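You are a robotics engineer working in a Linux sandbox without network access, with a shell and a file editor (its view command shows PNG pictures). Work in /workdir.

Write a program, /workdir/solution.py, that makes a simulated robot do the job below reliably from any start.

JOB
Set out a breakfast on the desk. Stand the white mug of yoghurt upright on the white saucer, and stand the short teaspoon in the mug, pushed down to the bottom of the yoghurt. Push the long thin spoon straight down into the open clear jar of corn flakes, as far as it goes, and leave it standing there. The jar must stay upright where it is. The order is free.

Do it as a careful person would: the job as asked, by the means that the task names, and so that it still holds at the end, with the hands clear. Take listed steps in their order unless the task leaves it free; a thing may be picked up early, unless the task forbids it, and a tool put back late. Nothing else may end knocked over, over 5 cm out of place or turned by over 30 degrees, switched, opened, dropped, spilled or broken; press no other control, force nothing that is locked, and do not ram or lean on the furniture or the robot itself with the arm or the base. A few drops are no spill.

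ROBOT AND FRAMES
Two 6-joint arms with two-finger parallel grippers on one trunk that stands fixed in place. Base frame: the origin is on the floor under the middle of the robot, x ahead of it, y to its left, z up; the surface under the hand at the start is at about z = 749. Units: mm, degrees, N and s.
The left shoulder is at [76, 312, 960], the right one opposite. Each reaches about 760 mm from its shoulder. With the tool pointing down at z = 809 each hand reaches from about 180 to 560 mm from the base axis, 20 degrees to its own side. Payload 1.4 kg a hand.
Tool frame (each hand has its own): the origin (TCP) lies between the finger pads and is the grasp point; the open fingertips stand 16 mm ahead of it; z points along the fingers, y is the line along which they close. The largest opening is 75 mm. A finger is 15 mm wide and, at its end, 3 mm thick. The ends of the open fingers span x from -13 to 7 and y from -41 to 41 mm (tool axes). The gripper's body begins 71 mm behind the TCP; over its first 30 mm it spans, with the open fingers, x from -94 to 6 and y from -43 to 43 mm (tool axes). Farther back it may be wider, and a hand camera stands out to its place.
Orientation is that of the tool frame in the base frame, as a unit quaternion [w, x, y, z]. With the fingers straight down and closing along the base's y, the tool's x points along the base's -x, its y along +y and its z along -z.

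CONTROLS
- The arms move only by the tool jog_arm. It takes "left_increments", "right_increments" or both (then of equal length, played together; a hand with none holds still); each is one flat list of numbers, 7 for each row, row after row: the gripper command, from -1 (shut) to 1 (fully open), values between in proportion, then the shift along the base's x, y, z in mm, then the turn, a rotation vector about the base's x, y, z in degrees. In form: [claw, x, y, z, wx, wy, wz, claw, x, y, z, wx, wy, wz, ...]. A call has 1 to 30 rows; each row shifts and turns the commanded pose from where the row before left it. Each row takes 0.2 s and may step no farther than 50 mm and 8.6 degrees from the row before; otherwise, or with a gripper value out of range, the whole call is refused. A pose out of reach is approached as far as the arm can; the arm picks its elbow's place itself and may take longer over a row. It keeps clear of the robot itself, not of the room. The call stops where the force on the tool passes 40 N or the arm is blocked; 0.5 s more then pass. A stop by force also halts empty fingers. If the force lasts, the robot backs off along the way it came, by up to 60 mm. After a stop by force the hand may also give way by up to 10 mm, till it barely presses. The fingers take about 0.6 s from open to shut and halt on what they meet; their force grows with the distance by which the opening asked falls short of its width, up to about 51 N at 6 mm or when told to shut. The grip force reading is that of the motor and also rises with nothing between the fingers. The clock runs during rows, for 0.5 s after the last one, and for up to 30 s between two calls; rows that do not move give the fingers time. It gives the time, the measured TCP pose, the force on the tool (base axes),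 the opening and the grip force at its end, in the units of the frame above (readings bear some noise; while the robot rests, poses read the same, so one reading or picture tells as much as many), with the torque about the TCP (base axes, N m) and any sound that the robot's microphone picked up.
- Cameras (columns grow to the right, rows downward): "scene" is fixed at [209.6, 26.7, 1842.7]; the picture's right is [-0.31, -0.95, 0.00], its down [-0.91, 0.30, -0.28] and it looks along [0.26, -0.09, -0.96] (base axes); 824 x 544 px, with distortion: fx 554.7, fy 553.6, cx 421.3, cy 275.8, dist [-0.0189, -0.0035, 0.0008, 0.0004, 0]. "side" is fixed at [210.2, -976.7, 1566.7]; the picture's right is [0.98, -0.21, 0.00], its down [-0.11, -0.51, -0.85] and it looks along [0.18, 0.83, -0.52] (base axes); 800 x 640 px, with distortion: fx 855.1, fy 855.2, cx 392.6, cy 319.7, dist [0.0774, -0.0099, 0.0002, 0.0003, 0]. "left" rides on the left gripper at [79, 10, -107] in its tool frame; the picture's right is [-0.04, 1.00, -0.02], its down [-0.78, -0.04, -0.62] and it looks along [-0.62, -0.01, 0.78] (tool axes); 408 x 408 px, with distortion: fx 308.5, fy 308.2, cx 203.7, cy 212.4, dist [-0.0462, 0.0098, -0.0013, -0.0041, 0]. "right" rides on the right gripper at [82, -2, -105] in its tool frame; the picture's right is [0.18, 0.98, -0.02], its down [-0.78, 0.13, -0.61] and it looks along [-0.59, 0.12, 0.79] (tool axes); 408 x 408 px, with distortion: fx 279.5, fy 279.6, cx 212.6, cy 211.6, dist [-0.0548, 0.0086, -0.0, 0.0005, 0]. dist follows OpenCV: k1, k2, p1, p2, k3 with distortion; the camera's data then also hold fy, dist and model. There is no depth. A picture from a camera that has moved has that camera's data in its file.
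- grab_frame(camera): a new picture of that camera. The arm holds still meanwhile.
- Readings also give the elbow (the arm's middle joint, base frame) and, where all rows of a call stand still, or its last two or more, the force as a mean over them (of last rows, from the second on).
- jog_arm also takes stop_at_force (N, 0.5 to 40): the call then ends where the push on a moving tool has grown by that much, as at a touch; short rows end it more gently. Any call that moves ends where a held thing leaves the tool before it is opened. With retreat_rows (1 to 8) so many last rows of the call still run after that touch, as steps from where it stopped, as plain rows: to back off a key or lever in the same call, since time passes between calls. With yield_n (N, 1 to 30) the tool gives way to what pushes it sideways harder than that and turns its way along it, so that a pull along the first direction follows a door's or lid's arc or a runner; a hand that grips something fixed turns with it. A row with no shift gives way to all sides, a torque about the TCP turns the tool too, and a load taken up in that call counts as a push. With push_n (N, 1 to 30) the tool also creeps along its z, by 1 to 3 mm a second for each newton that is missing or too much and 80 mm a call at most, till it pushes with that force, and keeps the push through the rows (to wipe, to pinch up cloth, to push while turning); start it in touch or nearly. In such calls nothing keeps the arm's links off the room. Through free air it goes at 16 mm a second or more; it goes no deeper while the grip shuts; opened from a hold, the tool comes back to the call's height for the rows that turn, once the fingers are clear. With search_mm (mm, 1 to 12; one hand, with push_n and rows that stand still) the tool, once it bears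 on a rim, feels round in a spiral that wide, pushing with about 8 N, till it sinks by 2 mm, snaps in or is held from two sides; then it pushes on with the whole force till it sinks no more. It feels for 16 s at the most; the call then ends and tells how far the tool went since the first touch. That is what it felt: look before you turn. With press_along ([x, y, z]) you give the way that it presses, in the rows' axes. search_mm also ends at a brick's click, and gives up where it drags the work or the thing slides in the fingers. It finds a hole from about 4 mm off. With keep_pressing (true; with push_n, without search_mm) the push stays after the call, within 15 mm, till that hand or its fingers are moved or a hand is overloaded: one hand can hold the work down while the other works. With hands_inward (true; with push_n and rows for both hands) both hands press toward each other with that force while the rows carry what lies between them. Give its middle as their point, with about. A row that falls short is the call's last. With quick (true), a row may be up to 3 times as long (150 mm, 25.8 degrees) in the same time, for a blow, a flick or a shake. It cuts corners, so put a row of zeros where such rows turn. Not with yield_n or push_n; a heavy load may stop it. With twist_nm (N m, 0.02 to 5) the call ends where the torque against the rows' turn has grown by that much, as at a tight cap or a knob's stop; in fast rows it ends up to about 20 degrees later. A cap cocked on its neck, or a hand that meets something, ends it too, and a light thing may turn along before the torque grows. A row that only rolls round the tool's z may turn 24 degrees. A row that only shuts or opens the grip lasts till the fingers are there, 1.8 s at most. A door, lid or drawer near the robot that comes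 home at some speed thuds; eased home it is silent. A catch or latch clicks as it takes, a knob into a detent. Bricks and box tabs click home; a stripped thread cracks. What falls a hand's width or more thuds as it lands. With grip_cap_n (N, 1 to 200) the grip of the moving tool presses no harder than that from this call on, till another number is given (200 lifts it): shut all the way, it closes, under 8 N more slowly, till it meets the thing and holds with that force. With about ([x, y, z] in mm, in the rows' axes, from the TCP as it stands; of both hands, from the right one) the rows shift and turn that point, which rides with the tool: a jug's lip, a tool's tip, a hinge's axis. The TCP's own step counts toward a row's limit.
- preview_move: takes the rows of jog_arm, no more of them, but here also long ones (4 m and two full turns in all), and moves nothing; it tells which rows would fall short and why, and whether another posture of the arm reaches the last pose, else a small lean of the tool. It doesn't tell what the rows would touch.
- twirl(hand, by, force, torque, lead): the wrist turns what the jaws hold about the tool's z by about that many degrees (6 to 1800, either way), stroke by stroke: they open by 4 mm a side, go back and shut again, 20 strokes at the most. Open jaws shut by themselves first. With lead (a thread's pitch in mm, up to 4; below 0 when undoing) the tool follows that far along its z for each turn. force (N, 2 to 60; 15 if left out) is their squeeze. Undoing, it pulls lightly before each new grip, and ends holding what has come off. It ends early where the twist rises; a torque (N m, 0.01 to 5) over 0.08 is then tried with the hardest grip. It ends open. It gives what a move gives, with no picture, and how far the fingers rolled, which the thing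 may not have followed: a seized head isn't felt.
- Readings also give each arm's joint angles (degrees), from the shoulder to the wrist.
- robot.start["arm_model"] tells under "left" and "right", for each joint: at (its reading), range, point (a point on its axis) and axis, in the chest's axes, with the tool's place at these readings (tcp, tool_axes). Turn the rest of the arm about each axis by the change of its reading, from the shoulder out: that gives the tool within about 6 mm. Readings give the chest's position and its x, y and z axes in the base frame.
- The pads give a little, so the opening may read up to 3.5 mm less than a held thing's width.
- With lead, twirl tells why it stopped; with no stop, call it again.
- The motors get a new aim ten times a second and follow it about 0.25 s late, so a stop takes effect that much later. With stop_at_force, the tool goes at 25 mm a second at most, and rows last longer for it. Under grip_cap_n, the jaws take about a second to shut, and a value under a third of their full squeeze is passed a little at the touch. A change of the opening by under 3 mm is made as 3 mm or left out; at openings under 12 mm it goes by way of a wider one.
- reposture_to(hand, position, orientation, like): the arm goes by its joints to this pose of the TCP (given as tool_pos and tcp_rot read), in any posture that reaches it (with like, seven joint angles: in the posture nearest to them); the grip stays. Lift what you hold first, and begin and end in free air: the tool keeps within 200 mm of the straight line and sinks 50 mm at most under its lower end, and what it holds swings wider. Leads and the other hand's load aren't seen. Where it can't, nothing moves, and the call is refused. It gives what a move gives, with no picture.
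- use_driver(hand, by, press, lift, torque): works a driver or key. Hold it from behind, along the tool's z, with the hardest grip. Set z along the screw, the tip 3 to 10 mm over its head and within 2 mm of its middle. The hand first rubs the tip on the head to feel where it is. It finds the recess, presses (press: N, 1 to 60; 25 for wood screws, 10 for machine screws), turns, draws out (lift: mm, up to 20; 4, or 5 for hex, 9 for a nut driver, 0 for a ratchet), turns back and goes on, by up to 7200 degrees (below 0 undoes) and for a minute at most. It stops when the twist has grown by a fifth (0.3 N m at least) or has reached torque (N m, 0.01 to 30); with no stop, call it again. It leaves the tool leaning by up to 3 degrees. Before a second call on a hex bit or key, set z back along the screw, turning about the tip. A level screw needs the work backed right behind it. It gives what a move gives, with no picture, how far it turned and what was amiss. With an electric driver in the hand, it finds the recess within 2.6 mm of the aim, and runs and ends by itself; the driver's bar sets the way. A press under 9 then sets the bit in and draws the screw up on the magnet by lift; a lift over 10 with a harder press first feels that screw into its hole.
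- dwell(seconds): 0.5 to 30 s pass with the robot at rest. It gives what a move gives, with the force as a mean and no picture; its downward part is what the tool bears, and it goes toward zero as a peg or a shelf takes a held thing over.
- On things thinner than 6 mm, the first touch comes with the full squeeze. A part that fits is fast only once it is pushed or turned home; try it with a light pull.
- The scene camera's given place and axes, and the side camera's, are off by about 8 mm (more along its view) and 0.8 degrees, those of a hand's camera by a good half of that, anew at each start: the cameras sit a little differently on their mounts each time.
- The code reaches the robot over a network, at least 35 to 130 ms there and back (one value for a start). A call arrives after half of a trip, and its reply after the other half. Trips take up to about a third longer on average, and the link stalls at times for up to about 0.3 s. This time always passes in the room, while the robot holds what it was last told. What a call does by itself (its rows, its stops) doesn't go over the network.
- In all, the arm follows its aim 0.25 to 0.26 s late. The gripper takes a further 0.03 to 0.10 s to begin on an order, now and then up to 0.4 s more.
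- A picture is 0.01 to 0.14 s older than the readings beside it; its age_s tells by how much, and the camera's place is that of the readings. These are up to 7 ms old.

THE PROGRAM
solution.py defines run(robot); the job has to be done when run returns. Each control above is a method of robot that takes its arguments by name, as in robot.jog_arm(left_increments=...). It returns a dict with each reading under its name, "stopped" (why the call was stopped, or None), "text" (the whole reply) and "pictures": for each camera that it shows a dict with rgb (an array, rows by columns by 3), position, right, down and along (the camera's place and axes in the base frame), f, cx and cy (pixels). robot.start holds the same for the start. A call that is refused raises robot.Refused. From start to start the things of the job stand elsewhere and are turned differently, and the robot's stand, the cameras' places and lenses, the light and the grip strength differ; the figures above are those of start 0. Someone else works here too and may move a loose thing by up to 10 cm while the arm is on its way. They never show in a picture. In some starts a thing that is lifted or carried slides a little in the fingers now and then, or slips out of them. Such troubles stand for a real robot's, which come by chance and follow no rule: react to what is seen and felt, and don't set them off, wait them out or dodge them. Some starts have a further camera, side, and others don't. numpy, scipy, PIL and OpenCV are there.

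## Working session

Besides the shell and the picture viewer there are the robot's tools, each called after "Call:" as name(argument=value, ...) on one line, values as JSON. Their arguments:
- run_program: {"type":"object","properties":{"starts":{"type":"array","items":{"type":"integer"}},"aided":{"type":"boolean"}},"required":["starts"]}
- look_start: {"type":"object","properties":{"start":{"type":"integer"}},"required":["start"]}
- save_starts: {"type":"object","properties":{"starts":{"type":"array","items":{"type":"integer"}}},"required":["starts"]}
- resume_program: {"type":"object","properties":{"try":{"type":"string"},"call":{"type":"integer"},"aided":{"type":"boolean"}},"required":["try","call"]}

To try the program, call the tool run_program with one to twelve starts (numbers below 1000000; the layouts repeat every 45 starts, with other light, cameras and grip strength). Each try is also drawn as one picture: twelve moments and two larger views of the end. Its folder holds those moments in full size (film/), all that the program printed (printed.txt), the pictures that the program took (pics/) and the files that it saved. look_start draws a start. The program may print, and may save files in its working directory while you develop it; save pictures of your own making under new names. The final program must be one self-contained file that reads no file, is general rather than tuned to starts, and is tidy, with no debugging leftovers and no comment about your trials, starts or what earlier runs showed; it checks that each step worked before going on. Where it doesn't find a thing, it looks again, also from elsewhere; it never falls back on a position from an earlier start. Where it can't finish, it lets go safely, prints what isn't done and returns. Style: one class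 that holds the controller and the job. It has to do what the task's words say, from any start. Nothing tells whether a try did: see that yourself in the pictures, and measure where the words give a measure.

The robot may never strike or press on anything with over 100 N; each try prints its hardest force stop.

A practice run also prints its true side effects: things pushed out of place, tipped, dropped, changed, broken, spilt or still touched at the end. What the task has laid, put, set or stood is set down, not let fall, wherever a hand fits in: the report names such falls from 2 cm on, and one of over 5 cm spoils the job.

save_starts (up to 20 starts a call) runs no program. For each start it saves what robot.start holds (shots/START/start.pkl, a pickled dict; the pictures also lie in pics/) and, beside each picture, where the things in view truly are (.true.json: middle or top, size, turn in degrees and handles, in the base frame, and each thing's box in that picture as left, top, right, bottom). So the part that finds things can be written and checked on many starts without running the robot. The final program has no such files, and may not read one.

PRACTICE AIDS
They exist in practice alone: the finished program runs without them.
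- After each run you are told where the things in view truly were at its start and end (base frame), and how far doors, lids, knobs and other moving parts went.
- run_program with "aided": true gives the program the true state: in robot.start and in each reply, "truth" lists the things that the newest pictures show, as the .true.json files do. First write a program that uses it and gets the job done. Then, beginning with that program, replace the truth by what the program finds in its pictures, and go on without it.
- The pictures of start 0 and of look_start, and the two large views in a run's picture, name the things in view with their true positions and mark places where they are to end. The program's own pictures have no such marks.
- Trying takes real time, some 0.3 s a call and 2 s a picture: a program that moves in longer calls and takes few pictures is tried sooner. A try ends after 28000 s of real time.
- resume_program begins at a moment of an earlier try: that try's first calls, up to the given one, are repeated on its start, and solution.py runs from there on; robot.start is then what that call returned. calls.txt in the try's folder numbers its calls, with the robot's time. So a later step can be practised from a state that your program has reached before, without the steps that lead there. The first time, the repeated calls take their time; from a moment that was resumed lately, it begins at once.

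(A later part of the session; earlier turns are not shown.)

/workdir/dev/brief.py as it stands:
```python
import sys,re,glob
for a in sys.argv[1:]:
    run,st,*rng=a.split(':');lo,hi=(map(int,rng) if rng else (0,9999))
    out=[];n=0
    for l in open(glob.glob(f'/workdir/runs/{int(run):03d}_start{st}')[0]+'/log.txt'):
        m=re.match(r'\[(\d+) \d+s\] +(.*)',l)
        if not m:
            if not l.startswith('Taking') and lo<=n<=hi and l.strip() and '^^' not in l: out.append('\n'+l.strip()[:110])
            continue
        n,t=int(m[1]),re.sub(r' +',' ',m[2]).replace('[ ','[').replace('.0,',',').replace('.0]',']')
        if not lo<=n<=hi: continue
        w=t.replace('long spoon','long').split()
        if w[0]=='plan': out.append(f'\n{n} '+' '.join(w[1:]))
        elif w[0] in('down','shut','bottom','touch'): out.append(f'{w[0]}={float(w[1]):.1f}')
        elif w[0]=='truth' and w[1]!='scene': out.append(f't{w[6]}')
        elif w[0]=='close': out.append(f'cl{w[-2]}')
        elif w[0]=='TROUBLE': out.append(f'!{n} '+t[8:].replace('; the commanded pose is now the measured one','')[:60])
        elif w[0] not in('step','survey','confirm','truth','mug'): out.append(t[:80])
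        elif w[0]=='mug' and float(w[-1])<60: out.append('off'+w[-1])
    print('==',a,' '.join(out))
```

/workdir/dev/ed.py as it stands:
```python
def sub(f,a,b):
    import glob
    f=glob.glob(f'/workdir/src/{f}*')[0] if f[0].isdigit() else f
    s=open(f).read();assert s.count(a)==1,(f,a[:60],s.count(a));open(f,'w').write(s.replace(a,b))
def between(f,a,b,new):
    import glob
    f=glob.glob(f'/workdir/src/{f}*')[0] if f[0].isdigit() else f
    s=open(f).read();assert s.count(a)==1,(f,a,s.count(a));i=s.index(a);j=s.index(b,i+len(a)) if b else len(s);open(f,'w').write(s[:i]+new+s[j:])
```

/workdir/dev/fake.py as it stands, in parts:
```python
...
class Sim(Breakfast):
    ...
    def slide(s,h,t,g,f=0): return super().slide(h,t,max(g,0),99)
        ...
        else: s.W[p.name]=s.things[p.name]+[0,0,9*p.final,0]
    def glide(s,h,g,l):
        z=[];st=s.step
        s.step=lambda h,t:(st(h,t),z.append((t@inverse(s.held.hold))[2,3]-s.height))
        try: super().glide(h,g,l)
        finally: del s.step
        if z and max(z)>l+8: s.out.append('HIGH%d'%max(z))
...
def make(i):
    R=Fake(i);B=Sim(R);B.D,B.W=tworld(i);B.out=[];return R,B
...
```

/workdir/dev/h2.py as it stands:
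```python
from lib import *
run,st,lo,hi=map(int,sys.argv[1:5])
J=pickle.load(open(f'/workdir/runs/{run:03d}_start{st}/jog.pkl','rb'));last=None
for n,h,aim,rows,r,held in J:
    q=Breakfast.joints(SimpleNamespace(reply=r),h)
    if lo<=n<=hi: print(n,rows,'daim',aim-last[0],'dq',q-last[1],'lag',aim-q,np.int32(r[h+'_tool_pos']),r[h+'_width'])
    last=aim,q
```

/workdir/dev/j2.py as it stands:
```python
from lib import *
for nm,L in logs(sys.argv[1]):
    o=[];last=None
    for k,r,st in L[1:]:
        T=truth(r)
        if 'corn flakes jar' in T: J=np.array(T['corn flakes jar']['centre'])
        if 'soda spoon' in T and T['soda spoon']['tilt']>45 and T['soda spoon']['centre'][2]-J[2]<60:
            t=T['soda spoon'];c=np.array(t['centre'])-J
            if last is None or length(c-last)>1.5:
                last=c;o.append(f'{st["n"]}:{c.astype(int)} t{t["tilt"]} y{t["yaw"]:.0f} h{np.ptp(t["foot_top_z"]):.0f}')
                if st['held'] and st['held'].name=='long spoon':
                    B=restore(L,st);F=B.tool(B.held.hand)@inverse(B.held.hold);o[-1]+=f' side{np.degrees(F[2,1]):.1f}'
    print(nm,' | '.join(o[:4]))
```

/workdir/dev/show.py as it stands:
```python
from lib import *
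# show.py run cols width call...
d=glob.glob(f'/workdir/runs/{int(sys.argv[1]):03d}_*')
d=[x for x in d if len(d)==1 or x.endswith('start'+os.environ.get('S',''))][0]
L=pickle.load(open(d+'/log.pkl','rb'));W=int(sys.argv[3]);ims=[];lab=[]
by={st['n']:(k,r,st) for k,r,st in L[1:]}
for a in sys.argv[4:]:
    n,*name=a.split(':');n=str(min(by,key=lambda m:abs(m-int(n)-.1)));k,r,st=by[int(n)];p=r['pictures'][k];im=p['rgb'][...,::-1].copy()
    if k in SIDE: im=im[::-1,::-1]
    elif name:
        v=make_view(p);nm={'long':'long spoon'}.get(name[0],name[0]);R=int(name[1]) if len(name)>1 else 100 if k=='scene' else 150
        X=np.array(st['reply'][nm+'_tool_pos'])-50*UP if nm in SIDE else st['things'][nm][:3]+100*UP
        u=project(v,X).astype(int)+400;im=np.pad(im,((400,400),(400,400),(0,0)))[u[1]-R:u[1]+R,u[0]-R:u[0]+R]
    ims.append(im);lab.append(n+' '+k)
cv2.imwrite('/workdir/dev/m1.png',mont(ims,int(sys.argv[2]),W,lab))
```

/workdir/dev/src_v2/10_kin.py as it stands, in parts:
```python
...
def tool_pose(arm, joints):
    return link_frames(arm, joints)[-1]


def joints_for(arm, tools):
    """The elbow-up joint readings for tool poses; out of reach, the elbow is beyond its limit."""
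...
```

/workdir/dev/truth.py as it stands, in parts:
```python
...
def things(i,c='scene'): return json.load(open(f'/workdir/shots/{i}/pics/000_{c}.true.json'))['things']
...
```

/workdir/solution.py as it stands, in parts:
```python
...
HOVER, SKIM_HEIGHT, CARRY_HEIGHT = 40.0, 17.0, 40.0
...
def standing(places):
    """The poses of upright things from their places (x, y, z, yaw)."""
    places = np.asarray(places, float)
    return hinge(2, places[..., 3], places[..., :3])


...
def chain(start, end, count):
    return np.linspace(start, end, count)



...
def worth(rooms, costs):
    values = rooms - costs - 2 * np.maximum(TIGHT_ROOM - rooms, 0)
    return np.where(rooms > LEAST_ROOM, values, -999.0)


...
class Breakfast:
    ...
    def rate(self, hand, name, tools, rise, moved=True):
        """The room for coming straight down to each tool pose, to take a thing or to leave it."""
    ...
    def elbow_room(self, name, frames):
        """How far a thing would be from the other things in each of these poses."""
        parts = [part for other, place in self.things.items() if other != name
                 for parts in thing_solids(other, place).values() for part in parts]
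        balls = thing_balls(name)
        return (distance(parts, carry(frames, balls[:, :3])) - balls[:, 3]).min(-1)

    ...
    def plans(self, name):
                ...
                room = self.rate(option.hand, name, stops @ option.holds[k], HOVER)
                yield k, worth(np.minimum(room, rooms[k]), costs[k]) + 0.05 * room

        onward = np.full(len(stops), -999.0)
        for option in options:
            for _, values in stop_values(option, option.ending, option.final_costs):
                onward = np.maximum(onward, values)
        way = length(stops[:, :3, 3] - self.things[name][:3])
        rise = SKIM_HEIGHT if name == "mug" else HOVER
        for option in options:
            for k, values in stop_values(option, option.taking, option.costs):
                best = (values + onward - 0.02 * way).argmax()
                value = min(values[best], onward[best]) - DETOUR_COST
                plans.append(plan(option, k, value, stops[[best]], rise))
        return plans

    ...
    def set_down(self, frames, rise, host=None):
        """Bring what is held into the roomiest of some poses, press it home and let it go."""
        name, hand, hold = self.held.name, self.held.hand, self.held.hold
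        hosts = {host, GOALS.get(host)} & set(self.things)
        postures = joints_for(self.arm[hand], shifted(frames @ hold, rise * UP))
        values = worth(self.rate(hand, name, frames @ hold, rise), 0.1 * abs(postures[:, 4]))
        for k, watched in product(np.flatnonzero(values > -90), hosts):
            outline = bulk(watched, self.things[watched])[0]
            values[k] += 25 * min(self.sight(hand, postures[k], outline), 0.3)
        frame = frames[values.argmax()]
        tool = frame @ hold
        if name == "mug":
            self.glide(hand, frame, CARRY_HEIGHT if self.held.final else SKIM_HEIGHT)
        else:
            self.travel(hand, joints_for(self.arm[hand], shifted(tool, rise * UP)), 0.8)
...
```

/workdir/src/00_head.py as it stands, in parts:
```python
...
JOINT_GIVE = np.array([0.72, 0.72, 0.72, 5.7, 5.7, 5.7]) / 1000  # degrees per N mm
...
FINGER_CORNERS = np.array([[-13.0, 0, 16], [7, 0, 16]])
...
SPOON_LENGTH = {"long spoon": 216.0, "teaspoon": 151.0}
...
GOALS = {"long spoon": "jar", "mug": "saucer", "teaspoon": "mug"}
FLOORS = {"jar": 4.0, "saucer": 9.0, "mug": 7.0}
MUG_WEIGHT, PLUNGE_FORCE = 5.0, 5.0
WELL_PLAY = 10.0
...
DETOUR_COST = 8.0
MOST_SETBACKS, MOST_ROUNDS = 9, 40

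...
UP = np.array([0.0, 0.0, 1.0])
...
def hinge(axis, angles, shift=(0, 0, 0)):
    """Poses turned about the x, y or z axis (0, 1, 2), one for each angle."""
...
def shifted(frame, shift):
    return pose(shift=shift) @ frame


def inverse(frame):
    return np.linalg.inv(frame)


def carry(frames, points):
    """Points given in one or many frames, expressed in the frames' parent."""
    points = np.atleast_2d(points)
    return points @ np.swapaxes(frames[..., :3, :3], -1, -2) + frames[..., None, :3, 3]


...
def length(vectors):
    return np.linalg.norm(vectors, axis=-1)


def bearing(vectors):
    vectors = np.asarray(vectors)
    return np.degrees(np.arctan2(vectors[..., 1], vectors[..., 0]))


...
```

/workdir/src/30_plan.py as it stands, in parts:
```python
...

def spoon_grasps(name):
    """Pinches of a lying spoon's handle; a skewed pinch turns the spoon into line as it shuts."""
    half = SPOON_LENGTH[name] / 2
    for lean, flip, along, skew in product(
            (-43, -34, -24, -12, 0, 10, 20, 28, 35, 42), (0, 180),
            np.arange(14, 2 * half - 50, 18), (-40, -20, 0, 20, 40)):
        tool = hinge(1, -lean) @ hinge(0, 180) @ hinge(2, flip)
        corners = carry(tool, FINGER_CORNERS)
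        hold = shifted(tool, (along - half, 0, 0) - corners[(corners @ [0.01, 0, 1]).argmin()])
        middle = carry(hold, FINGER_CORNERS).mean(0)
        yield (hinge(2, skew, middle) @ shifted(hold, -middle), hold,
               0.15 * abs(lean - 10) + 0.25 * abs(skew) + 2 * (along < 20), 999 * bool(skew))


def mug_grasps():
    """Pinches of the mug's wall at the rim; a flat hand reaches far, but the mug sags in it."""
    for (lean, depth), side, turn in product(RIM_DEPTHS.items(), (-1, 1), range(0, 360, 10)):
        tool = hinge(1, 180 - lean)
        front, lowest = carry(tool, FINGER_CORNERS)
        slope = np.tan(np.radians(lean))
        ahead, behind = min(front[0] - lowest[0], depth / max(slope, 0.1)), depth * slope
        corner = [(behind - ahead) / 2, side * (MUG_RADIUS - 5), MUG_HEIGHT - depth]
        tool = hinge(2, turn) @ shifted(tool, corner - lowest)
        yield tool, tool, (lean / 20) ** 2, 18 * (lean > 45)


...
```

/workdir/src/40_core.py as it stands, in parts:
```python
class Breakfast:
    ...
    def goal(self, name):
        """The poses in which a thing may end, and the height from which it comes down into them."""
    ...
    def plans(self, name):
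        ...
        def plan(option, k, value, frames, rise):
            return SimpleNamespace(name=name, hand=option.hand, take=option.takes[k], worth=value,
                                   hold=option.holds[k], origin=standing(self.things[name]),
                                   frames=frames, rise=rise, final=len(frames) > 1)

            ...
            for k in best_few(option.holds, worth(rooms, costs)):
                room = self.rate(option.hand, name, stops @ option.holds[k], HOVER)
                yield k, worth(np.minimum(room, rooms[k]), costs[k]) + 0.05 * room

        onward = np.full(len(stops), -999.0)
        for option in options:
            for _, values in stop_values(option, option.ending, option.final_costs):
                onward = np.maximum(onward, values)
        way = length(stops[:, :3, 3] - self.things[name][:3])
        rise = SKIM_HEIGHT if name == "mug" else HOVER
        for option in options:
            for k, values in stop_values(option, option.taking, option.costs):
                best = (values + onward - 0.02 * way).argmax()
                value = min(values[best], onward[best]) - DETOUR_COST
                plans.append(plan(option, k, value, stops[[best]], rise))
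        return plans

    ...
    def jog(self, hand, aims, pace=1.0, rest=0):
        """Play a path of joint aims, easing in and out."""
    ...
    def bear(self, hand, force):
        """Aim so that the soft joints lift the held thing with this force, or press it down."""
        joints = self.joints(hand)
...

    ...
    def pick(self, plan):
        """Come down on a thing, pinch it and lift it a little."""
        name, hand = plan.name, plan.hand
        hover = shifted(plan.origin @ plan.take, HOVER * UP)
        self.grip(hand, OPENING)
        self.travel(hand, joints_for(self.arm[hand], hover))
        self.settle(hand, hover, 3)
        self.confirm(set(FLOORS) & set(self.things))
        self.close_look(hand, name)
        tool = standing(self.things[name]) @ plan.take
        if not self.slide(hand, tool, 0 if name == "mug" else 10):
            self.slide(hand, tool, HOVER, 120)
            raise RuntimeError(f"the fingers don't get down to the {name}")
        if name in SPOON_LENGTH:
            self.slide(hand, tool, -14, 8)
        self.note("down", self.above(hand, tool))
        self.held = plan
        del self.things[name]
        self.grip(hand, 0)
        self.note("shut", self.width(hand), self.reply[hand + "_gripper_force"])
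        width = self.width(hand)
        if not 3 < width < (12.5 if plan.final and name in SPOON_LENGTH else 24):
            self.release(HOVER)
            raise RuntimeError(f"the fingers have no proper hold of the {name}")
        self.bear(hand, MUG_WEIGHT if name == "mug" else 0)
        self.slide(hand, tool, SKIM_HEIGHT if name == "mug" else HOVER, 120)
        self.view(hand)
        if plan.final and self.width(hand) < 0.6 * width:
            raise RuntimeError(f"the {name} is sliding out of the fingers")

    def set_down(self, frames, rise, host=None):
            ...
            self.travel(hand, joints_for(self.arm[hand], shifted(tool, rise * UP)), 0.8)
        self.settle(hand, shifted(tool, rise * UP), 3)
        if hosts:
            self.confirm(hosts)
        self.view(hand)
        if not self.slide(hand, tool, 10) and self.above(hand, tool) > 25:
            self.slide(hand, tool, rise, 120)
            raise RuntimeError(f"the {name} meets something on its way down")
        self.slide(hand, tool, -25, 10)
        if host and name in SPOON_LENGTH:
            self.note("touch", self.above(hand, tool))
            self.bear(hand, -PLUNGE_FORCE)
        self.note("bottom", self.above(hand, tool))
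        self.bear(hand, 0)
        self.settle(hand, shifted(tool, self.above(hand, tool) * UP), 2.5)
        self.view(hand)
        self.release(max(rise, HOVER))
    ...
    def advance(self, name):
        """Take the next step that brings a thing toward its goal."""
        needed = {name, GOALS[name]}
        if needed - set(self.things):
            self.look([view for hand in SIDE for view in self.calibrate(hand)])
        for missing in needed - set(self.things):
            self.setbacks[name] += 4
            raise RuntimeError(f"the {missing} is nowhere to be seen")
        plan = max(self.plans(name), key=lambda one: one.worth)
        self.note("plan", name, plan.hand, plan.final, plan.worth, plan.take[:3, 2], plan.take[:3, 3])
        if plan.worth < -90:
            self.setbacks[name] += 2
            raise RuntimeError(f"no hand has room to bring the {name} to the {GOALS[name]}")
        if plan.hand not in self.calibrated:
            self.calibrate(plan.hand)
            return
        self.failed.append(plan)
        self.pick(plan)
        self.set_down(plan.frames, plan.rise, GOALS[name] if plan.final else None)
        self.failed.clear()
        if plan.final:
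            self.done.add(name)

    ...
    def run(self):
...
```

```bash
cd /workdir/dev; cat > lg.sh <<'E'
awk -F'[][ ]' -v a=$3 -v b=$4 '$2>=a && $2<=b' /workdir/runs/$(printf %03d $1)_start$2/log.txt | grep -v "survey\|^Taking" | sed 's/  */ /g; s/\[ /[/g' | cut -c1-${5:-150}
E
sh lg.sh 19 3 116 123; sh lg.sh 19 3 134 141;  python3 h2.py 19 3 118 122 | sed 's/  */ /g'; python3 show.py 19 3 420 123:long:90 128 142:long:90
```

```text
[116 344s] step [-1.4 0.2 1.2] [-0.1 0.3 -0. ] z 16.3 [-1.5, -0.8, 6.8] 43.7
[117 345s] step [-1.1 0.9 5.3] [1.2 0.1 -0. ] z 15.5 [-6.3, -1.3, 13.5] 43.3
[118 346s] step [-0.9 0.6 5.4] [1.1 -0.1 -0.2] z 15.0 [-11.3, -3.2, 20.5] 43.1
[118 346s] down -1.62
[119 347s] TROUBLE stopped in row 1 (left hand): the force on the tool passed its limit at 40 N (the readings are from after the stop); the commanded 
[120 349s] step [-4.7 1.4 -3. ] [0.2 0.8 0. ] z 33.3 [2.3, -0.5, -4.2] 0.0
[121 350s] step [-2.6 -0.1 -1.3] [0.1 0.8 -0.1] z 50.0 [0.0, 0.1, -3.4] 0.0
[122 351s] step [0. -0.6 0.1] [-0. -0.1 -0. ] z 58.3 [1.2, 0.8, -4.9] 0.0
[134 380s] step [-0.9 -0.4 5.4] [-0.2 -0. 0.1] z 16.5 [-4.8, -0.5, 10.9] 43.6
[135 381s] step [-0.1 -0.7 5.8] [-0.1 -0.1 0.1] z 16.3 [-7.3, -0.3, 17.2] 43.5
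[135 381s] down -0.68
[136 387s] shut 40.8 57.3
[138 390s] step [-2. 0.2 -16.8] [0.1 0.7 -0.1] z 17.7 [-1.3, 1.0, 1.9] 43.7
[139 392s] step [-1.2 0.3 -3.6] [-0. 0.5 -0.1] z 32.1 [-0.4, -0.5, -1.6] 43.7
[140 393s] step [2.6 0.2 2.6] [-0.1 -0.7 -0.1] z 52.7 [5.1, 0.0, -2.2] 43.7
[141 394s] step [-2.6 0.6 -1.8] [0.1 0.4 -0.1] z 54.1 [0.7, 0.6, -2.4] 43.7
[141 394s] TROUBLE the fingers have no proper hold of the long spoon
118 3 daim [ 0.5 1.3 0.1 -1.7 1.2 -0. ] dq [ 0. 0.1 0.3 -0.8 0.1 0.2] lag [ 0.7 3. 0.1 -3. 2.3 -0.5] [378 312 758] 43.1
119 5 daim [0. 0. 0. 0. 0. 0.] dq [ 0.1 0.9 -0.7 -3.1 -1.3 -0.6] lag [0.6 2.1 0.8 0.1 3.6 0.1] [392 313 762] 0.0
120 5 daim [-0.6 -6.6 -1.3 4.9 -3.6 -0.1] dq [ 0.1 -4.3 0. 5.1 0. 0.1] lag [-0.1 -0.2 -0.5 -0.1 0. -0.1] [388 314 777] 0.0
121 4 daim [-0.1 -3.8 -1.1 4.1 0. -0.1] dq [-0.2 -3.7 -1.2 4.9 0. -0.1] lag [ 0. -0.3 -0.4 -0.9 0. -0.1] [390 313 794] 0.0
122 3 daim [ 0.1 -1.7 -0.3 1.2 0. 0. ] dq [ 0. -1.7 -0.3 1.2 0. -0.1] lag [ 0.1 -0.3 -0.4 -0.9 0. 0. ] [393 312 802] 0.0
```

View /workdir/dev/m1.png

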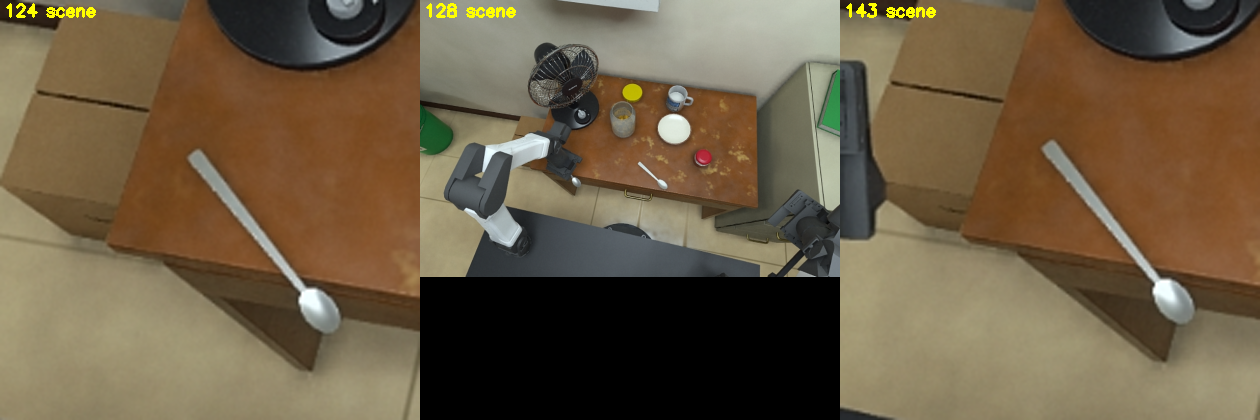

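```bash
cd /workdir/dev && export OMP_NUM_THREADS=1 OPENBLAS_NUM_THREADS=1; python3 - <<'E'
from ed import *
between('30','def spoon_grasps','def mug_grasps','''def spoon_grasps(name):
    """Pinches of a lying spoon's handle. A skewed pinch turns the spoon into line as it shuts,
    unless a slanting edge of a finger rides over the handle."""
    half = SPOON_LENGTH[name] / 2
    for lean, flip, along, skew in product(
            (-41, -33, -24, -12, 0, 10, 20, 28, 35, 42), (0, 180),
            np.arange(14, 2 * half - 50, 16), (-40, -28, -16, 0, 16, 28, 40)):
        tool = hinge(1, -lean) @ hinge(0, 180) @ hinge(2, flip)
        corners = carry(tool, FINGER_CORNERS)
        lowest = (corners @ [0.01, 0, 1]).argmin()
        hold = shifted(tool, (along - half, 0, 0) - corners[lowest])
        middle = carry(hold, FINGER_CORNERS).mean(0)
        cost = 0.15 * abs(lean - 10) + abs(skew) * ((1.0, 0.4)[lowest] if lean else 0.25)
        yield (hinge(2, skew, middle) @ shifted(hold, -middle), hold, cost + 2 * (along < 20),
               999 * bool(skew))


''')
between('40','    def bear','    def glide','''    def bear(self, hand, force, point=FINGER_CORNERS[1]):
        """Aim so that the soft joints lift a point of the tool with a force, or press it down."""
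        joints = self.joints(hand)
        heights = carry(tool_pose(self.arm[hand], joints + np.eye(7, 6)), point)[:, 0, 2]
        self.jog(hand, joints + force * np.degrees(heights[:6] - heights[6]) * JOINT_GIVE, 0.4)

''')
sub('40','''            self.slide(hand, tool, -14, 8)
''','''            self.slide(hand, tool, -14, 8)
            self.bear(hand, -TOUCH_FORCE)
''')
sub('40','''        self.bear(hand, MUG_WEIGHT if name == "mug" else 0)
''','''        self.bear(hand, MUG_WEIGHT if name == "mug" else 0, inverse(plan.hold)[:3, 3])
''')
sub('40','self.slide(hand, tool, -25, 10)','self.slide(hand, tool, -25, 20 if name == "mug" else 10)')
sub('40','''        way = length(stops[:, :3, 3] - self.things[name][:3])
''','''        way = sum(length(stops[:, :3, 3] - self.things[end][:3]) for end in (name, GOALS[name]))
''')
sub('40','self.setbacks[name] += 4','self.setbacks[name] += 5')
sub('00','MUG_WEIGHT, PLUNGE_FORCE = 5.0, 5.0','MUG_WEIGHT, TOUCH_FORCE, PLUNGE_FORCE = 5.0, 3.0, 5.0')
sub('00','MOST_SETBACKS, MOST_ROUNDS = 9, 40','MOST_SETBACKS, MOST_ROUNDS = 15, 60')
E
time python3 fake.py | sed 's/cal[lr] //g; s/ v[0-9]*//g; s/ [0-9]*s 3//; s/ |/|/g' | tr '\n' ' '
```

```text
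0|lL~16|lL28|mR26|tR28 1|lL~-59|lL25|mR~14|mR30|tR~20|tR28 2|lL28|mR26|tR28 3|lR~9|lL25|mR~15|mR26|tL26 4|lL26|mR~17|mR30|tL14 5|lL20|mR~17|mR29|tR18 6|lL28|mR26|tR~22|tR28 7|lL~20|lL28|mR~16|mR30|tR28 8|lL16|mR~0|mR29|tL~22|tL28 9|lR~1|lR28|mR26|tR28 10|lL~22|lL28|mR~17|mR30|tR28 11|lL23|mR26|tR28 12|lL~5|lL16|mR~15|mR30|tR12 13|lR20|mR~15 HIGH40|mR30 !no clear way for the mug|mR29|tR28 14|lL~22|lL28|mR~12|mR30|tL28 15|lL~22|lL28|mR26|tR~22|tR28 16|lL~4|lL27|mR26|tL~22|tR28 17|lL21|mR26|tR28 18|lR18|mR~17|mR30|tR28 19|lL~22|lL28|mR~-29|mR29|tR28 20|lL~10|lL26|mL25|tL~22|tL28 21|lL~22|lL28|mR~15|mR29|tR~22|tR28 22|lL~22|lR28|mR26|tR~22|tR28 24|lR28|mR~17|mR30|tR~17|tR28 26|lL14|mR26|tL~22|tR28 27|lL~22|lL28|mR~15|mR29|tR28 28|lR19|mR26|tR28 29|lL26|mR~15|mR29|tR17 30|lL20|mR26|tR28 31|lL~6|lL20|mR~17|mR29|tL19 32|lL~17|lL28|mR26|tR28 33|lL24|mR~13|mR29|tR28 34|lL26|mL~13|mR26|tL~22|tL28 35|lR21|mR26|tR15 36|lL24|mR~17|mR30|tR28 37|lR~9|lR28|mR26|tR~22|tR28 38|lR~22|lR28|mR26|tR28 39|lL25|mR~12|mR29|tR28 40|lL28|mR~17|mR29|tR20 41|lL26|mR~17|mR29|tR28 42|lR23|mR~17|mR30|tR28 43|lL~16|lL24|mR~15|mR29|tR26 44|lL~14|lL28|mR26|tR15 
real	2m57.568s
user	5m37.270s
sys	0m10.795s
```

```bash
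cd /workdir/dev && export OMP_NUM_THREADS=1 OPENBLAS_NUM_THREADS=1; python3 - <<'E'
from ed import *
sub('40','if plan.worth < -90:','if plan.worth < (-90 if self.setbacks[name] else -10):')
E
cat > g5.py <<'E'
from fake import *
R,B=make(int(sys.argv[1]));print({k:v[:2].round() for k,v in B.W.items()})
g=Sim.glide
def gl(s,h,goal,l):
    F=s.tool(h)@inverse(s.held.hold);print('glide',F[:2,3],goal[:2,3],s.joints(h),joints_for(s.arm[h],shifted(goal@s.held.hold,l*UP)));g(s,h,goal,l)
Sim.glide=gl
B.run();print(B.out)
E
python3 g5.py 13
```

```text
{'saucer': array([ 556., -185.]), 'mug': array([ 751., -164.]), 'timer': array([ 478., -299.]), 'jar': array([600.,   0.]), 'fan': array([578., 275.]), 'long spoon': array([421.,  28.]), 'teaspoon': array([ 397., -217.])}
glide [ 750.5 -164.1] [460.3 -61.4] [ 11.8  71.6  37.6  14.3 -10.2  -6.7] [45.7 46.7 78.3 41.1 55.9 73.3]
glide [470.2 -62.2] [ 556. -185.] [  36.9   52.4   57.7   68.     1.4 -108.1] [ 9.1 47.9 58.5 73.6  0.  99.1]
Taking a new look: no clear way for the mug
glide [470.2 -62.2] [460.3 -61.4] [  36.9   52.4   57.7   68.     1.4 -108.1] [  36.9   53.    51.4   75.7   -0.  -108.1]
glide [476.6 -48.6] [ 556. -185.] [26.7 35.8 84.6 35.7 -0.2  2. ] [ 9.2 46.4 61.  52.7 -0.3 -0.8]
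['calr', '|lR20', 'v20', '|mR~15', 'HIGH40', '|mR30', '!no clear way for the mug', '|mR29', 'v36', '|tR28', 'v38']
```

```bash
cd /workdir/dev && export OMP_NUM_THREADS=1 OPENBLAS_NUM_THREADS=1; python3 - <<'E'
from ed import *
sub('40','''        rise = SKIM_HEIGHT if name == "mug" else HOVER
''','''        rise = SKIM_HEIGHT if name == "mug" else HOVER
        if name == "mug":
            passing = np.tile(standing(self.things[name]), (8, len(stops), 1, 1))
            passing[..., :3, 3] = chain(stops[:, :3, 3], self.things[name][:3], 9)[:8]
            way += 300 * (self.elbow_room(name, passing).min(0) < 5)
''')
sub('40','''        values = worth(self.rate(hand, name, frames @ hold, rise), 0.1 * abs(postures[:, 4]))
''','''        twists = 0.1 * abs(postures[:, 4]) + 0.02 * abs(postures[:, 5] - self.joints(hand)[5])
        values = worth(self.rate(hand, name, frames @ hold, rise), twists)
''')
E
python3 g5.py 13; python3 fake.py 1 3 8 19 34| sed 's/cal[lr] //g; s/ v[0-9]*//g; s/ [0-9]*s 3//; s/ |/|/g'; cd ..; cat src/*.py dev/tail.py > solution.py
```

```text
{'saucer': array([ 556., -185.]), 'mug': array([ 751., -164.]), 'timer': array([ 478., -299.]), 'jar': array([600.,   0.]), 'fan': array([578., 275.]), 'long spoon': array([421.,  28.]), 'teaspoon': array([ 397., -217.])}
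glide [ 750.5 -164.1] [ 586.9 -332.3] [ 11.8  71.6  37.6  14.3 -10.2  -6.7] [-11.   34.1 105.5  -3.6 -40.7 -33.9]
glide [ 587.  -332.3] [ 556. -185.] [ 0.7 57.9 47.1 56.2  7.  19.6] [ 16.2  44.4  64.4  51.7  -4.7 -13. ]
['calr', '|lR20', 'v20', '|mR~15', '|mR29', 'v8', '|tR28', 'v38']
1 !no hand has room to bring the long spoon to the jar|mR~14|mR30|tR~17|tR24|lR~-29|lL6
3|lR~9|lL25|mR~15|mR26|tL26
8|lL16|mR~0|mR29|tL~22|tL28
19|lL~22|lL28 !no hand has room to bring the mug to the saucer|mR~-29|mR29|tR28
34|lL26|mL~13|mR26|tL~22|tL28
```

Call:
run_program(starts=[23,25,54,57,58,37], aided=true)

```text
start 23: the program ran to its end; ended at 516 s after 289 calls; force stops 0; side effects: none; picture: runs/020_start23/film.png
truly, at the start (base frame, mm): 
truly, at the end (base frame, mm): diner mug middle [544.0, -116.0, 805.0], turned 36.0 degrees; saucer middle [528.0, -129.0, 760.0], turned 168.0 degrees; teaspoon middle [549.0, -112.0, 836.0], turned -141.0 degrees; soda spoon middle [531.0, 43.0, 861.0], turned -30.0 degrees; corn flakes jar middle [554.0, 28.0, 824.0], turned -111.0 degrees; desk fan vanes middle [548.0, 313.0, 1014.0], turned to 0.0 degrees (shut 0.0, open 180.0); desk fan speed dial middle [519.0, 313.0, 796.0], turned to 0.0 degrees (shut 0.0, open 120.0); desk fan middle [589.0, 312.0, 949.0], turned -91.0 degrees; dial middle [342.0, -307.0, 797.0], turned to 0.0 degrees (shut 0.0, open 355.0); kitchen timer middle [342.0, -307.0, 766.0], turned -94.0 degrees
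truly, parts that move: desk fan vanes turns from 0 (shut) to 180 (open) degrees: 0 at the start, 0 to 0 on the way, 0 at the end; desk fan speed dial turns from 0 (shut) to 120 (open) degrees: 0 at the start, 0 to 0 on the way, 0 at the end; dial turns from 0 (shut) to 355 (open) degrees: 0 at the start, 0 to 0 on the way, 0 at the end; desk drawer slides from 0 (shut) to 300 (open) mm: 0 at the start, 0 to 0 on the way, 0 at the end; first aid cabinet door turns from 0 (shut) to 105 (open) degrees: 0 at the start, 0 to 0 on the way, 0 at the end

start 25: the program ran to its end; ended at 634 s after 346 calls; force stops 0; side effects: none; picture: runs/020_start25/film.png
truly, at the start (base frame, mm): 
truly, at the end (base frame, mm): diner mug middle [581.0, -177.0, 805.0], turned -96.0 degrees; saucer middle [580.0, -162.0, 759.0], turned -160.0 degrees; teaspoon middle [578.0, -169.0, 840.0], turned 81.0 degrees; soda spoon middle [556.0, 41.0, 860.0], turned -21.0 degrees; corn flakes jar middle [581.0, 31.0, 824.0], turned 77.0 degrees; dial middle [466.0, -305.0, 796.0], turned to 0.0 degrees (shut 0.0, open 355.0); desk fan vanes middle [587.0, 225.0, 1014.0], turned to 0.0 degrees (shut 0.0, open 180.0); kitchen timer middle [466.0, -305.0, 766.0], turned -92.0 degrees; desk fan middle [612.0, 258.0, 948.0], turned -38.0 degrees
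truly, parts that move: desk fan vanes turns from 0 (shut) to 180 (open) degrees: 0 at the start, 0 to 0 on the way, 0 at the end; permit file drawer slides from 0 (shut) to 360 (open) mm: 0 at the start, 0 to 0 on the way, 0 at the end; dial turns from 0 (shut) to 355 (open) degrees: 0 at the start, 0 to 0 on the way, 0 at the end; desk drawer slides from 0 (shut) to 300 (open) mm: 0 at the start, 0 to 0 on the way, 0 at the end; desk fan speed dial turns from 0 (shut) to 120 (open) degrees: 0 at the start, 0 to 0 on the way, 0 at the end; first aid cabinet door turns from 0 (shut) to 105 (open) degrees: 0 at the start, 0 to 0 on the way, 0 at the end

start 54: the program ran to its end; ended at 1205 s after 490 calls; force stops 0; side effects: none; picture: runs/020_start54/film.png
truly, at the start (base frame, mm): diner mug middle [673.0, -238.0, 795.0], turned -18.0 degrees; saucer middle [433.0, -199.0, 759.0], turned 9.0 degrees; teaspoon middle [326.0, -59.0, 751.0], turned -84.0 degrees; soda spoon middle [421.0, 42.0, 751.0], turned -106.0 degrees; corn flakes jar middle [507.0, -14.0, 823.0], turned 13.0 degrees; dial middle [325.0, -322.0, 796.0], turned to 0.0 degrees (shut 0.0, open 355.0); kitchen timer middle [325.0, -322.0, 765.0], turned -58.0 degrees; desk fan speed dial middle [487.0, 232.0, 795.0], turned to 0.0 degrees (shut 0.0, open 120.0); desk fan vanes middle [515.0, 238.0, 1013.0], turned to 0.0 degrees (shut 0.0, open 180.0); desk fan middle [556.0, 247.0, 948.0], turned -78.0 degrees; desk drawer middle [430.0, -63.0, 640.0], slid to 0.0 (shut 0.0, open 300.0); corn flakes jar cap middle [671.0, -12.0, 756.0], turned -148.0 degrees
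truly, at the end (base frame, mm): diner mug middle [448.0, -189.0, 804.0], turned 37.0 degrees; saucer middle [433.0, -199.0, 759.0], turned 9.0 degrees; teaspoon middle [429.0, -196.0, 840.0], turned -138.0 degrees; soda spoon middle [529.0, 0.0, 855.0], turned -147.0 degrees; corn flakes jar middle [516.0, -8.0, 823.0], turned 16.0 degrees; desk fan vanes middle [515.0, 238.0, 1013.0], turned to 0.0 degrees (shut 0.0, open 180.0); dial middle [325.0, -322.0, 796.0], turned to 0.0 degrees (shut 0.0, open 355.0); kitchen timer middle [325.0, -322.0, 765.0], turned -58.0 degrees; desk fan middle [556.0, 247.0, 948.0], turned -78.0 degrees; desk fan speed dial middle [487.0, 232.0, 795.0], turned to 0.0 degrees (shut 0.0, open 120.0); sales ledger middle [457.0, -775.0, 1001.0], turned 179.0 degrees
truly, parts that move: dial turns from 0 (shut) to 355 (open) degrees: 0 at the start, 0 to 0 on the way, 0 at the end; desk fan speed dial turns from 0 (shut) to 120 (open) degrees: 0 at the start, 0 to 0 on the way, 0 at the end; desk fan vanes turns from 0 (shut) to 180 (open) degrees: 0 at the start, 0 to 0 on the way, 0 at the end; desk drawer slides from 0 (shut) to 300 (open) mm: 0 at the start, 0 to 0 on the way, 0 at the end; permit file drawer slides from 0 (shut) to 360 (open) mm: 0 at the start, 0 to 0 on the way, 0 at the end; first aid cabinet door turns from 0 (shut) to 105 (open) degrees: 0 at the start, 0 to 0 on the way, 0 at the end

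start 57: the program ran to its end; ended at 489 s after 280 calls; force stops 0; side effects: none; picture: runs/020_start57/film.png
truly, at the start (base frame, mm): diner mug middle [722.0, -38.0, 795.0], turned 4.0 degrees; saucer middle [557.0, -125.0, 759.0], turned 165.0 degrees; teaspoon middle [417.0, -55.0, 750.0], turned -94.0 degrees; soda spoon middle [460.0, 104.0, 750.0], turned -93.0 degrees; corn flakes jar middle [544.0, 26.0, 823.0], turned 5.0 degrees; dial middle [457.0, -320.0, 796.0], turned to 0.0 degrees (shut 0.0, open 355.0); kitchen timer middle [457.0, -320.0, 765.0], turned -102.0 degrees; desk fan speed dial middle [566.0, 276.0, 795.0], turned to 0.0 degrees (shut 0.0, open 120.0); desk fan vanes middle [587.0, 296.0, 1013.0], turned to 0.0 degrees (shut 0.0, open 180.0); desk fan middle [617.0, 325.0, 947.0], turned -46.0 degrees; desk drawer middle [549.0, 7.0, 640.0], slid to 0.0 (shut 0.0, open 300.0); permit file drawer middle [533.0, -694.0, 790.0], slid to 0.0 (shut 0.0, open 360.0)
truly, at the end (base frame, mm): diner mug middle [577.0, -128.0, 804.0], turned -12.0 degrees; saucer middle [557.0, -125.0, 759.0], turned 165.0 degrees; teaspoon middle [559.0, -122.0, 839.0], turned 172.0 degrees; soda spoon middle [520.0, 13.0, 859.0], turned 30.0 degrees; corn flakes jar middle [544.0, 26.0, 823.0], turned 5.0 degrees; dial middle [457.0, -320.0, 796.0], turned to 0.0 degrees (shut 0.0, open 355.0); desk fan vanes middle [587.0, 296.0, 1013.0], turned to 0.0 degrees (shut 0.0, open 180.0); kitchen timer middle [457.0, -320.0, 765.0], turned -102.0 degrees; desk fan middle [617.0, 325.0, 947.0], turned -46.0 degrees; desk fan speed dial middle [566.0, 276.0, 795.0], turned to 0.0 degrees (shut 0.0, open 120.0)
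truly, parts that move: dial turns from 0 (shut) to 355 (open) degrees: 0 at the start, 0 to 0 on the way, 0 at the end; desk fan speed dial turns from 0 (shut) to 120 (open) degrees: 0 at the start, 0 to 0 on the way, 0 at the end; desk fan vanes turns from 0 (shut) to 180 (open) degrees: 0 at the start, 0 to 0 on the way, 0 at the end; desk drawer slides from 0 (shut) to 300 (open) mm: 0 at the start, 0 to 0 on the way, 0 at the end; permit file drawer slides from 0 (shut) to 360 (open) mm: 0 at the start, 0 to 0 on the way, 0 at the end

start 58: the program ran to its end; ended at 371 s after 226 calls; force stops 0; side effects: none; picture: runs/020_start58/film.png
truly, at the start (base frame, mm): diner mug middle [746.0, -180.0, 791.0], turned -106.0 degrees; saucer middle [556.0, -185.0, 755.0], turned 87.0 degrees; teaspoon middle [397.0, -217.0, 746.0], turned -80.0 degrees; soda spoon middle [421.0, 28.0, 746.0], turned 111.0 degrees; corn flakes jar middle [600.0, 0.0, 819.0], turned 46.0 degrees; dial middle [478.0, -299.0, 792.0], turned to 0.0 degrees (shut 0.0, open 355.0); kitchen timer middle [478.0, -299.0, 761.0], turned -127.0 degrees; desk fan speed dial middle [520.0, 244.0, 791.0], turned to 0.0 degrees (shut 0.0, open 120.0); desk fan vanes middle [546.0, 258.0, 1009.0], turned to 0.0 degrees (shut 0.0, open 180.0); desk fan middle [583.0, 277.0, 943.0], turned -62.0 degrees; desk drawer middle [489.0, -6.0, 636.0], slid to 0.0 (shut 0.0, open 300.0); permit file drawer middle [525.0, -705.0, 786.0], slid to 0.0 (shut 0.0, open 360.0)
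truly, at the end (base frame, mm): diner mug middle [573.0, -195.0, 800.0], turned -36.0 degrees; saucer middle [556.0, -185.0, 755.0], turned 87.0 degrees; teaspoon middle [560.0, -186.0, 835.0], turned 145.0 degrees; soda spoon middle [576.0, -15.0, 856.0], turned 29.0 degrees; corn flakes jar middle [600.0, 0.0, 819.0], turned 46.0 degrees; desk fan vanes middle [546.0, 258.0, 1009.0], turned to 0.0 degrees (shut 0.0, open 180.0); dial middle [478.0, -299.0, 792.0], turned to 0.0 degrees (shut 0.0, open 355.0); kitchen timer middle [478.0, -299.0, 761.0], turned -127.0 degrees; desk fan middle [583.0, 277.0, 943.0], turned -62.0 degrees; desk fan speed dial middle [520.0, 244.0, 791.0], turned to 0.0 degrees (shut 0.0, open 120.0)
truly, parts that move: dial turns from 0 (shut) to 355 (open) degrees: 0 at the start, 0 to 0 on the way, 0 at the end; desk fan speed dial turns from 0 (shut) to 120 (open) degrees: 0 at the start, 0 to 0 on the way, 0 at the end; desk fan vanes turns from 0 (shut) to 180 (open) degrees: 0 at the start, 0 to 0 on the way, 0 at the end; desk drawer slides from 0 (shut) to 300 (open) mm: 0 at the start, 0 to 0 on the way, 0 at the end; permit file drawer slides from 0 (shut) to 360 (open) mm: 0 at the start, 0 to 0 on the way, 0 at the end; first aid cabinet door turns from 0 (shut) to 105 (open) degrees: 0 at the start, 0 to 0 on the way, 0 at the end

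start 37: the program ran to its end; ended at 402 s after 246 calls; force stops 0; side effects: none; picture: runs/020_start37/film.png
truly, at the start (base frame, mm): diner mug middle [715.0, -285.0, 796.0], turned 12.0 degrees; saucer middle [553.0, -200.0, 760.0], turned -167.0 degrees; teaspoon middle [375.0, -216.0, 751.0], turned 113.0 degrees; soda spoon middle [453.0, 17.0, 751.0], turned -95.0 degrees; corn flakes jar middle [544.0, -41.0, 824.0], turned 10.0 degrees; dial middle [447.0, -374.0, 797.0], turned to 0.0 degrees (shut 0.0, open 355.0); kitchen timer middle [447.0, -374.0, 766.0], turned -73.0 degrees; desk fan speed dial middle [517.0, 204.0, 796.0], turned to 0.0 degrees (shut 0.0, open 120.0); desk fan vanes middle [545.0, 210.0, 1014.0], turned to 0.0 degrees (shut 0.0, open 180.0); desk fan middle [585.0, 220.0, 948.0], turned -76.0 degrees; permit file drawer middle [452.0, -673.0, 790.0], slid to 0.0 (shut 0.0, open 360.0); desk drawer middle [441.0, 27.0, 641.0], slid to 0.0 (shut 0.0, open 300.0); sales ledger middle [602.0, -671.0, 1001.0], turned -170.0 degrees
truly, at the end (base frame, mm): diner mug middle [565.0, -188.0, 805.0], turned 41.0 degrees; saucer middle [553.0, -200.0, 760.0], turned -167.0 degrees; teaspoon middle [554.0, -197.0, 840.0], turned -139.0 degrees; soda spoon middle [521.0, -56.0, 860.0], turned 31.0 degrees; corn flakes jar middle [544.0, -41.0, 824.0], turned 10.0 degrees; dial middle [447.0, -374.0, 797.0], turned to 0.0 degrees (shut 0.0, open 355.0); kitchen timer middle [447.0, -374.0, 766.0], turned -73.0 degrees; desk fan vanes middle [545.0, 210.0, 1014.0], turned to 0.0 degrees (shut 0.0, open 180.0); desk fan speed dial middle [517.0, 204.0, 796.0], turned to 0.0 degrees (shut 0.0, open 120.0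); desk fan middle [585.0, 220.0, 948.0], turned -76.0 degrees; permit file drawer middle [452.0, -673.0, 790.0], slid to 0.0 (shut 0.0, open 360.0)
truly, parts that move: dial turns from 0 (shut) to 355 (open) degrees: 0 at the start, 0 to 0 on the way, 0 at the end; desk fan speed dial turns from 0 (shut) to 120 (open) degrees: 0 at the start, 0 to 0 on the way, 0 at the end; desk fan vanes turns from 0 (shut) to 180 (open) degrees: 0 at the start, 0 to 0 on the way, 0 at the end; permit file drawer slides from 0 (shut) to 360 (open) mm: 0 at the start, 0 to 0 on the way, 0 at the end; desk drawer slides from 0 (shut) to 300 (open) mm: 0 at the start, 0 to 0 on the way, 0 at the end; first aid cabinet door turns from 0 (shut) to 105 (open) degrees: 0 at the start, 0 to 0 on the way, 0 at the end
```

```bash
cd /workdir/dev; export OMP_NUM_THREADS=1 OPENBLAS_NUM_THREADS=1; python3 - <<'E'
from ed import *
sub('brief.py',"for a in sys.argv[1:]:","for a in [b for a in sys.argv[1:] for b in ([a] if ':' in a else [a+':'+d.split('start')[1] for d in sorted(glob.glob(f'/workdir/runs/{int(a):03d}_start*'))])]:")
sub('brief.py',"out.append(f'\\n{n} '+' '.join(w[1:]))","out.append(f'\\n{n} {w[1][:3]} {w[2][0].upper()}{\"\" if w[3]==\"True\" else \"~\"}{float(w[4]):.0f} z{w[7][1:-1]} '+(w[8][1:]+'/'+w[10].rstrip(']') if w[1]!='mug' else ''))")
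sub('brief.py',"t[8:].replace(","re.sub(r'stopped in row \\d+ \\(\\w+ hand\\): the ','',t[8:]).replace(")
sub('brief.py',".replace('[ ','[')",".replace('[ ','[').replace(' ]',']')")
E
python3 brief.py 20 | sed 's/down=/d/; s/shut=/w/; s/bottom=/b/; s/touch=/c/'; python3 j2.py '020*'
```

```text
== 20:23 
3 lon L~18 z1. 44./18. 
27 lon L~22 z1. 28./18. cl0.78 d1.2 w10.9 t1 t1 b1.2 t1 
63 lon L28 z1. -84./18. cl0.89 d1.4 w10.9 t0 t93 c7.0 b6.6 t94 
116 mug R~14 z0.6  
136 mug R~17 z0.6  cl0.54 d-2.0 w10.8 t1 b-4.3 
184 mug R29 z0.9  cl0.52 d-3.5 w6.4 t4 b-4.7 t4 off3.25 
242 tea R28 z1. -51.5/18. cl0.97 d2.1 w10.9 t1 t89 c-0.2 b-1.6 t90 off3.23
== 20:25 
3 lon R~13 z1. 47./16. 
25 lon L~15 z0.9 34.1/17.5 
49 lon L~18 z0.9 34.1/17.5 cl0.09 !57 the long spoon is no longer where it was 
60 lon R~21 z0.9 -31.3/17.4 cl0.75 d0.7 w10.6 t1 t0 b-0.5 t0 
102 lon L28 z1. -84./18. cl0.94 d1.6 w11.0 !119 held thing left the tool 
124 lon L26 z1. -84./18. cl0.93 d1.8 w11.0 t1 t93 c-2.7 b-3.0 t94 
184 mug R~15 z0.5  cl0.51 d1.2 w11.7 t1 t2 b-5.5 t1 
238 mug R26 z0.8  cl0.52 d0.6 w8.6 t0 t2 b3.5 t2 off1.0 
290 tea R21 z0.8 -64.9/17.1 cl0.85 d1.5 w10.8 t1 t91 c0.3 b-0.9 t89 off1.38
== 20:37 
3 lon R~6 z0.8 -57.3/16.7 
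24 lon R~9 z0.8 -57.3/16.7 cl0.99 d1.3 w10.8 t1 t1 b1.2 t0 
64 lon R28 z1. -84./18. cl0.98 d1.4 w10.8 t1 t93 c-0.2 b-0.6 t94 
120 mug R25 z0.8  cl0.53 d-0.1 w6.9 t1 t2 b-0.8 t2 off4.07 
163 tea R~22 z1. -3.5/18. cl0.82 d1.5 w10.8 t0 t1 b0.1 t1 off4.98 
199 tea R28 z1. -51.5/18. cl0.93 d0.8 w10.8 t1 t90 c1.3 b-0.1 t91 off1.69
== 20:54 
3 lon R~-0 z0.8 -57.3/16.7 
23 lon R~4 z0.8 -57.3/16.7 cl0.98 d0.1 w10.6 t0 t1 b-0.5 t1 
62 lon R28 z1. -84./18. cl0.99 d-0.3 w11.0 t0 t93 c-4.0 b-4.3 t93 
121 lon L-999 z0.8 -91.8/16.7 !121 no hand has room to bring the long spoon to the jar 
122 mug R26 z0.8  cl0.52 d-1.4 w5.3 t0 t1 b-1.8 t0 off2.03 
168 tea R28 z1. -51.5/18. cl0.98 d1.7 w10.6 t0 t90 c-2.2 b-2.2 t89 off2.08 off2.12 !262 the long spoon is nowhere to be seen off2.1 off1.89 !304 the teaspoon is nowhere to be seen off1.99 off2.04 
347 tea R~-19 z1. 25.6/16. cl0.06 !352 the teaspoon is no longer where it was off2.05 off1.98 
397 tea R~9 z0.8 21.3/17.2 cl0.1 !402 the teaspoon is no longer where it was off2.13 off2.13 !445 the teaspoon is nowhere to be seen off2.31 off2.12 !488 the long spoon is nowhere to be seen off2.0 
489 tea L-999 z0.8 -59.3/16.7 !489 no hand has room to bring the teaspoon to the mug off2.47 
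Not done: the long spoon has not been brought to the jar. 
Not done: the teaspoon has not been brought to the mug.
== 20:57 
3 lon L~-6 z1. -57.9/17. 
24 lon L~11 z0.9 -44.9/17.4 cl0.71 d5.4 w10.7 t0 t0 b4.8 t0 
58 lon L17 z0.9 -79.3/17.4 cl0.81 d3.4 w10.7 t0 t93 c1.9 b0.7 t94 
112 mug R~-2 z0.5  
132 mug R~15 z0.5  cl0.54 d0.5 w10.7 t0 t1 b2.0 t1 
182 mug R29 z0.9  cl0.55 d-0.5 w8.3 t1 t4 b-2.3 t3 off2.67 
233 tea R21 z1. -51.5/18. cl0.84 d2.2 w10.9 t0 t88 c2.6 b1.0 t90 off3.19
== 20:58 
3 lon R18 z1. -84./18. 
24 lon R19 z1. -84./18. cl0.98 d1.7 w10.9 t1 t93 c1.3 b-0.9 t93 
84 mug R~15 z0.5  cl0.46 d0.1 w11.3 t1 t2 b-1.4 t2 
129 mug R29 z0.9  cl0.54 d-1.7 w3.9 t0 t0 b-5.0 t1 off2.34 
176 tea R28 z1. -51.5/18. cl0.94 d1.2 w10.9 t1 t89 c0.6 b-0.2 t91 off2.2
020_23 103:[-22  14  37] t94 y-30 h216 side0.0
020_25 170:[-20   8  37] t94 y-19 h216 side-0.0 | 184:[-25  10  36] t97 y-21 h215
020_37 107:[-22 -14  37] t94 y26 h216 side0.1 | 120:[-23 -15  36] t96 y31 h215
020_54 108:[-22 -13  37] t93 y37 h216 side-0.0 | 121:[-25 -13  37] t95 y29 h216 | 332:[-35  -2  28] t115 y-19 h199 | 335:[13  8 32] t70 y-147 h205
020_57 98:[-20 -11  37] t94 y36 h216 side-0.1 | 112:[-24 -13  36] t97 y30 h215
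020_58 70:[-22 -14  37] t93 y30 h216 side0.0 | 84:[-24 -15  37] t95 y29 h216
```

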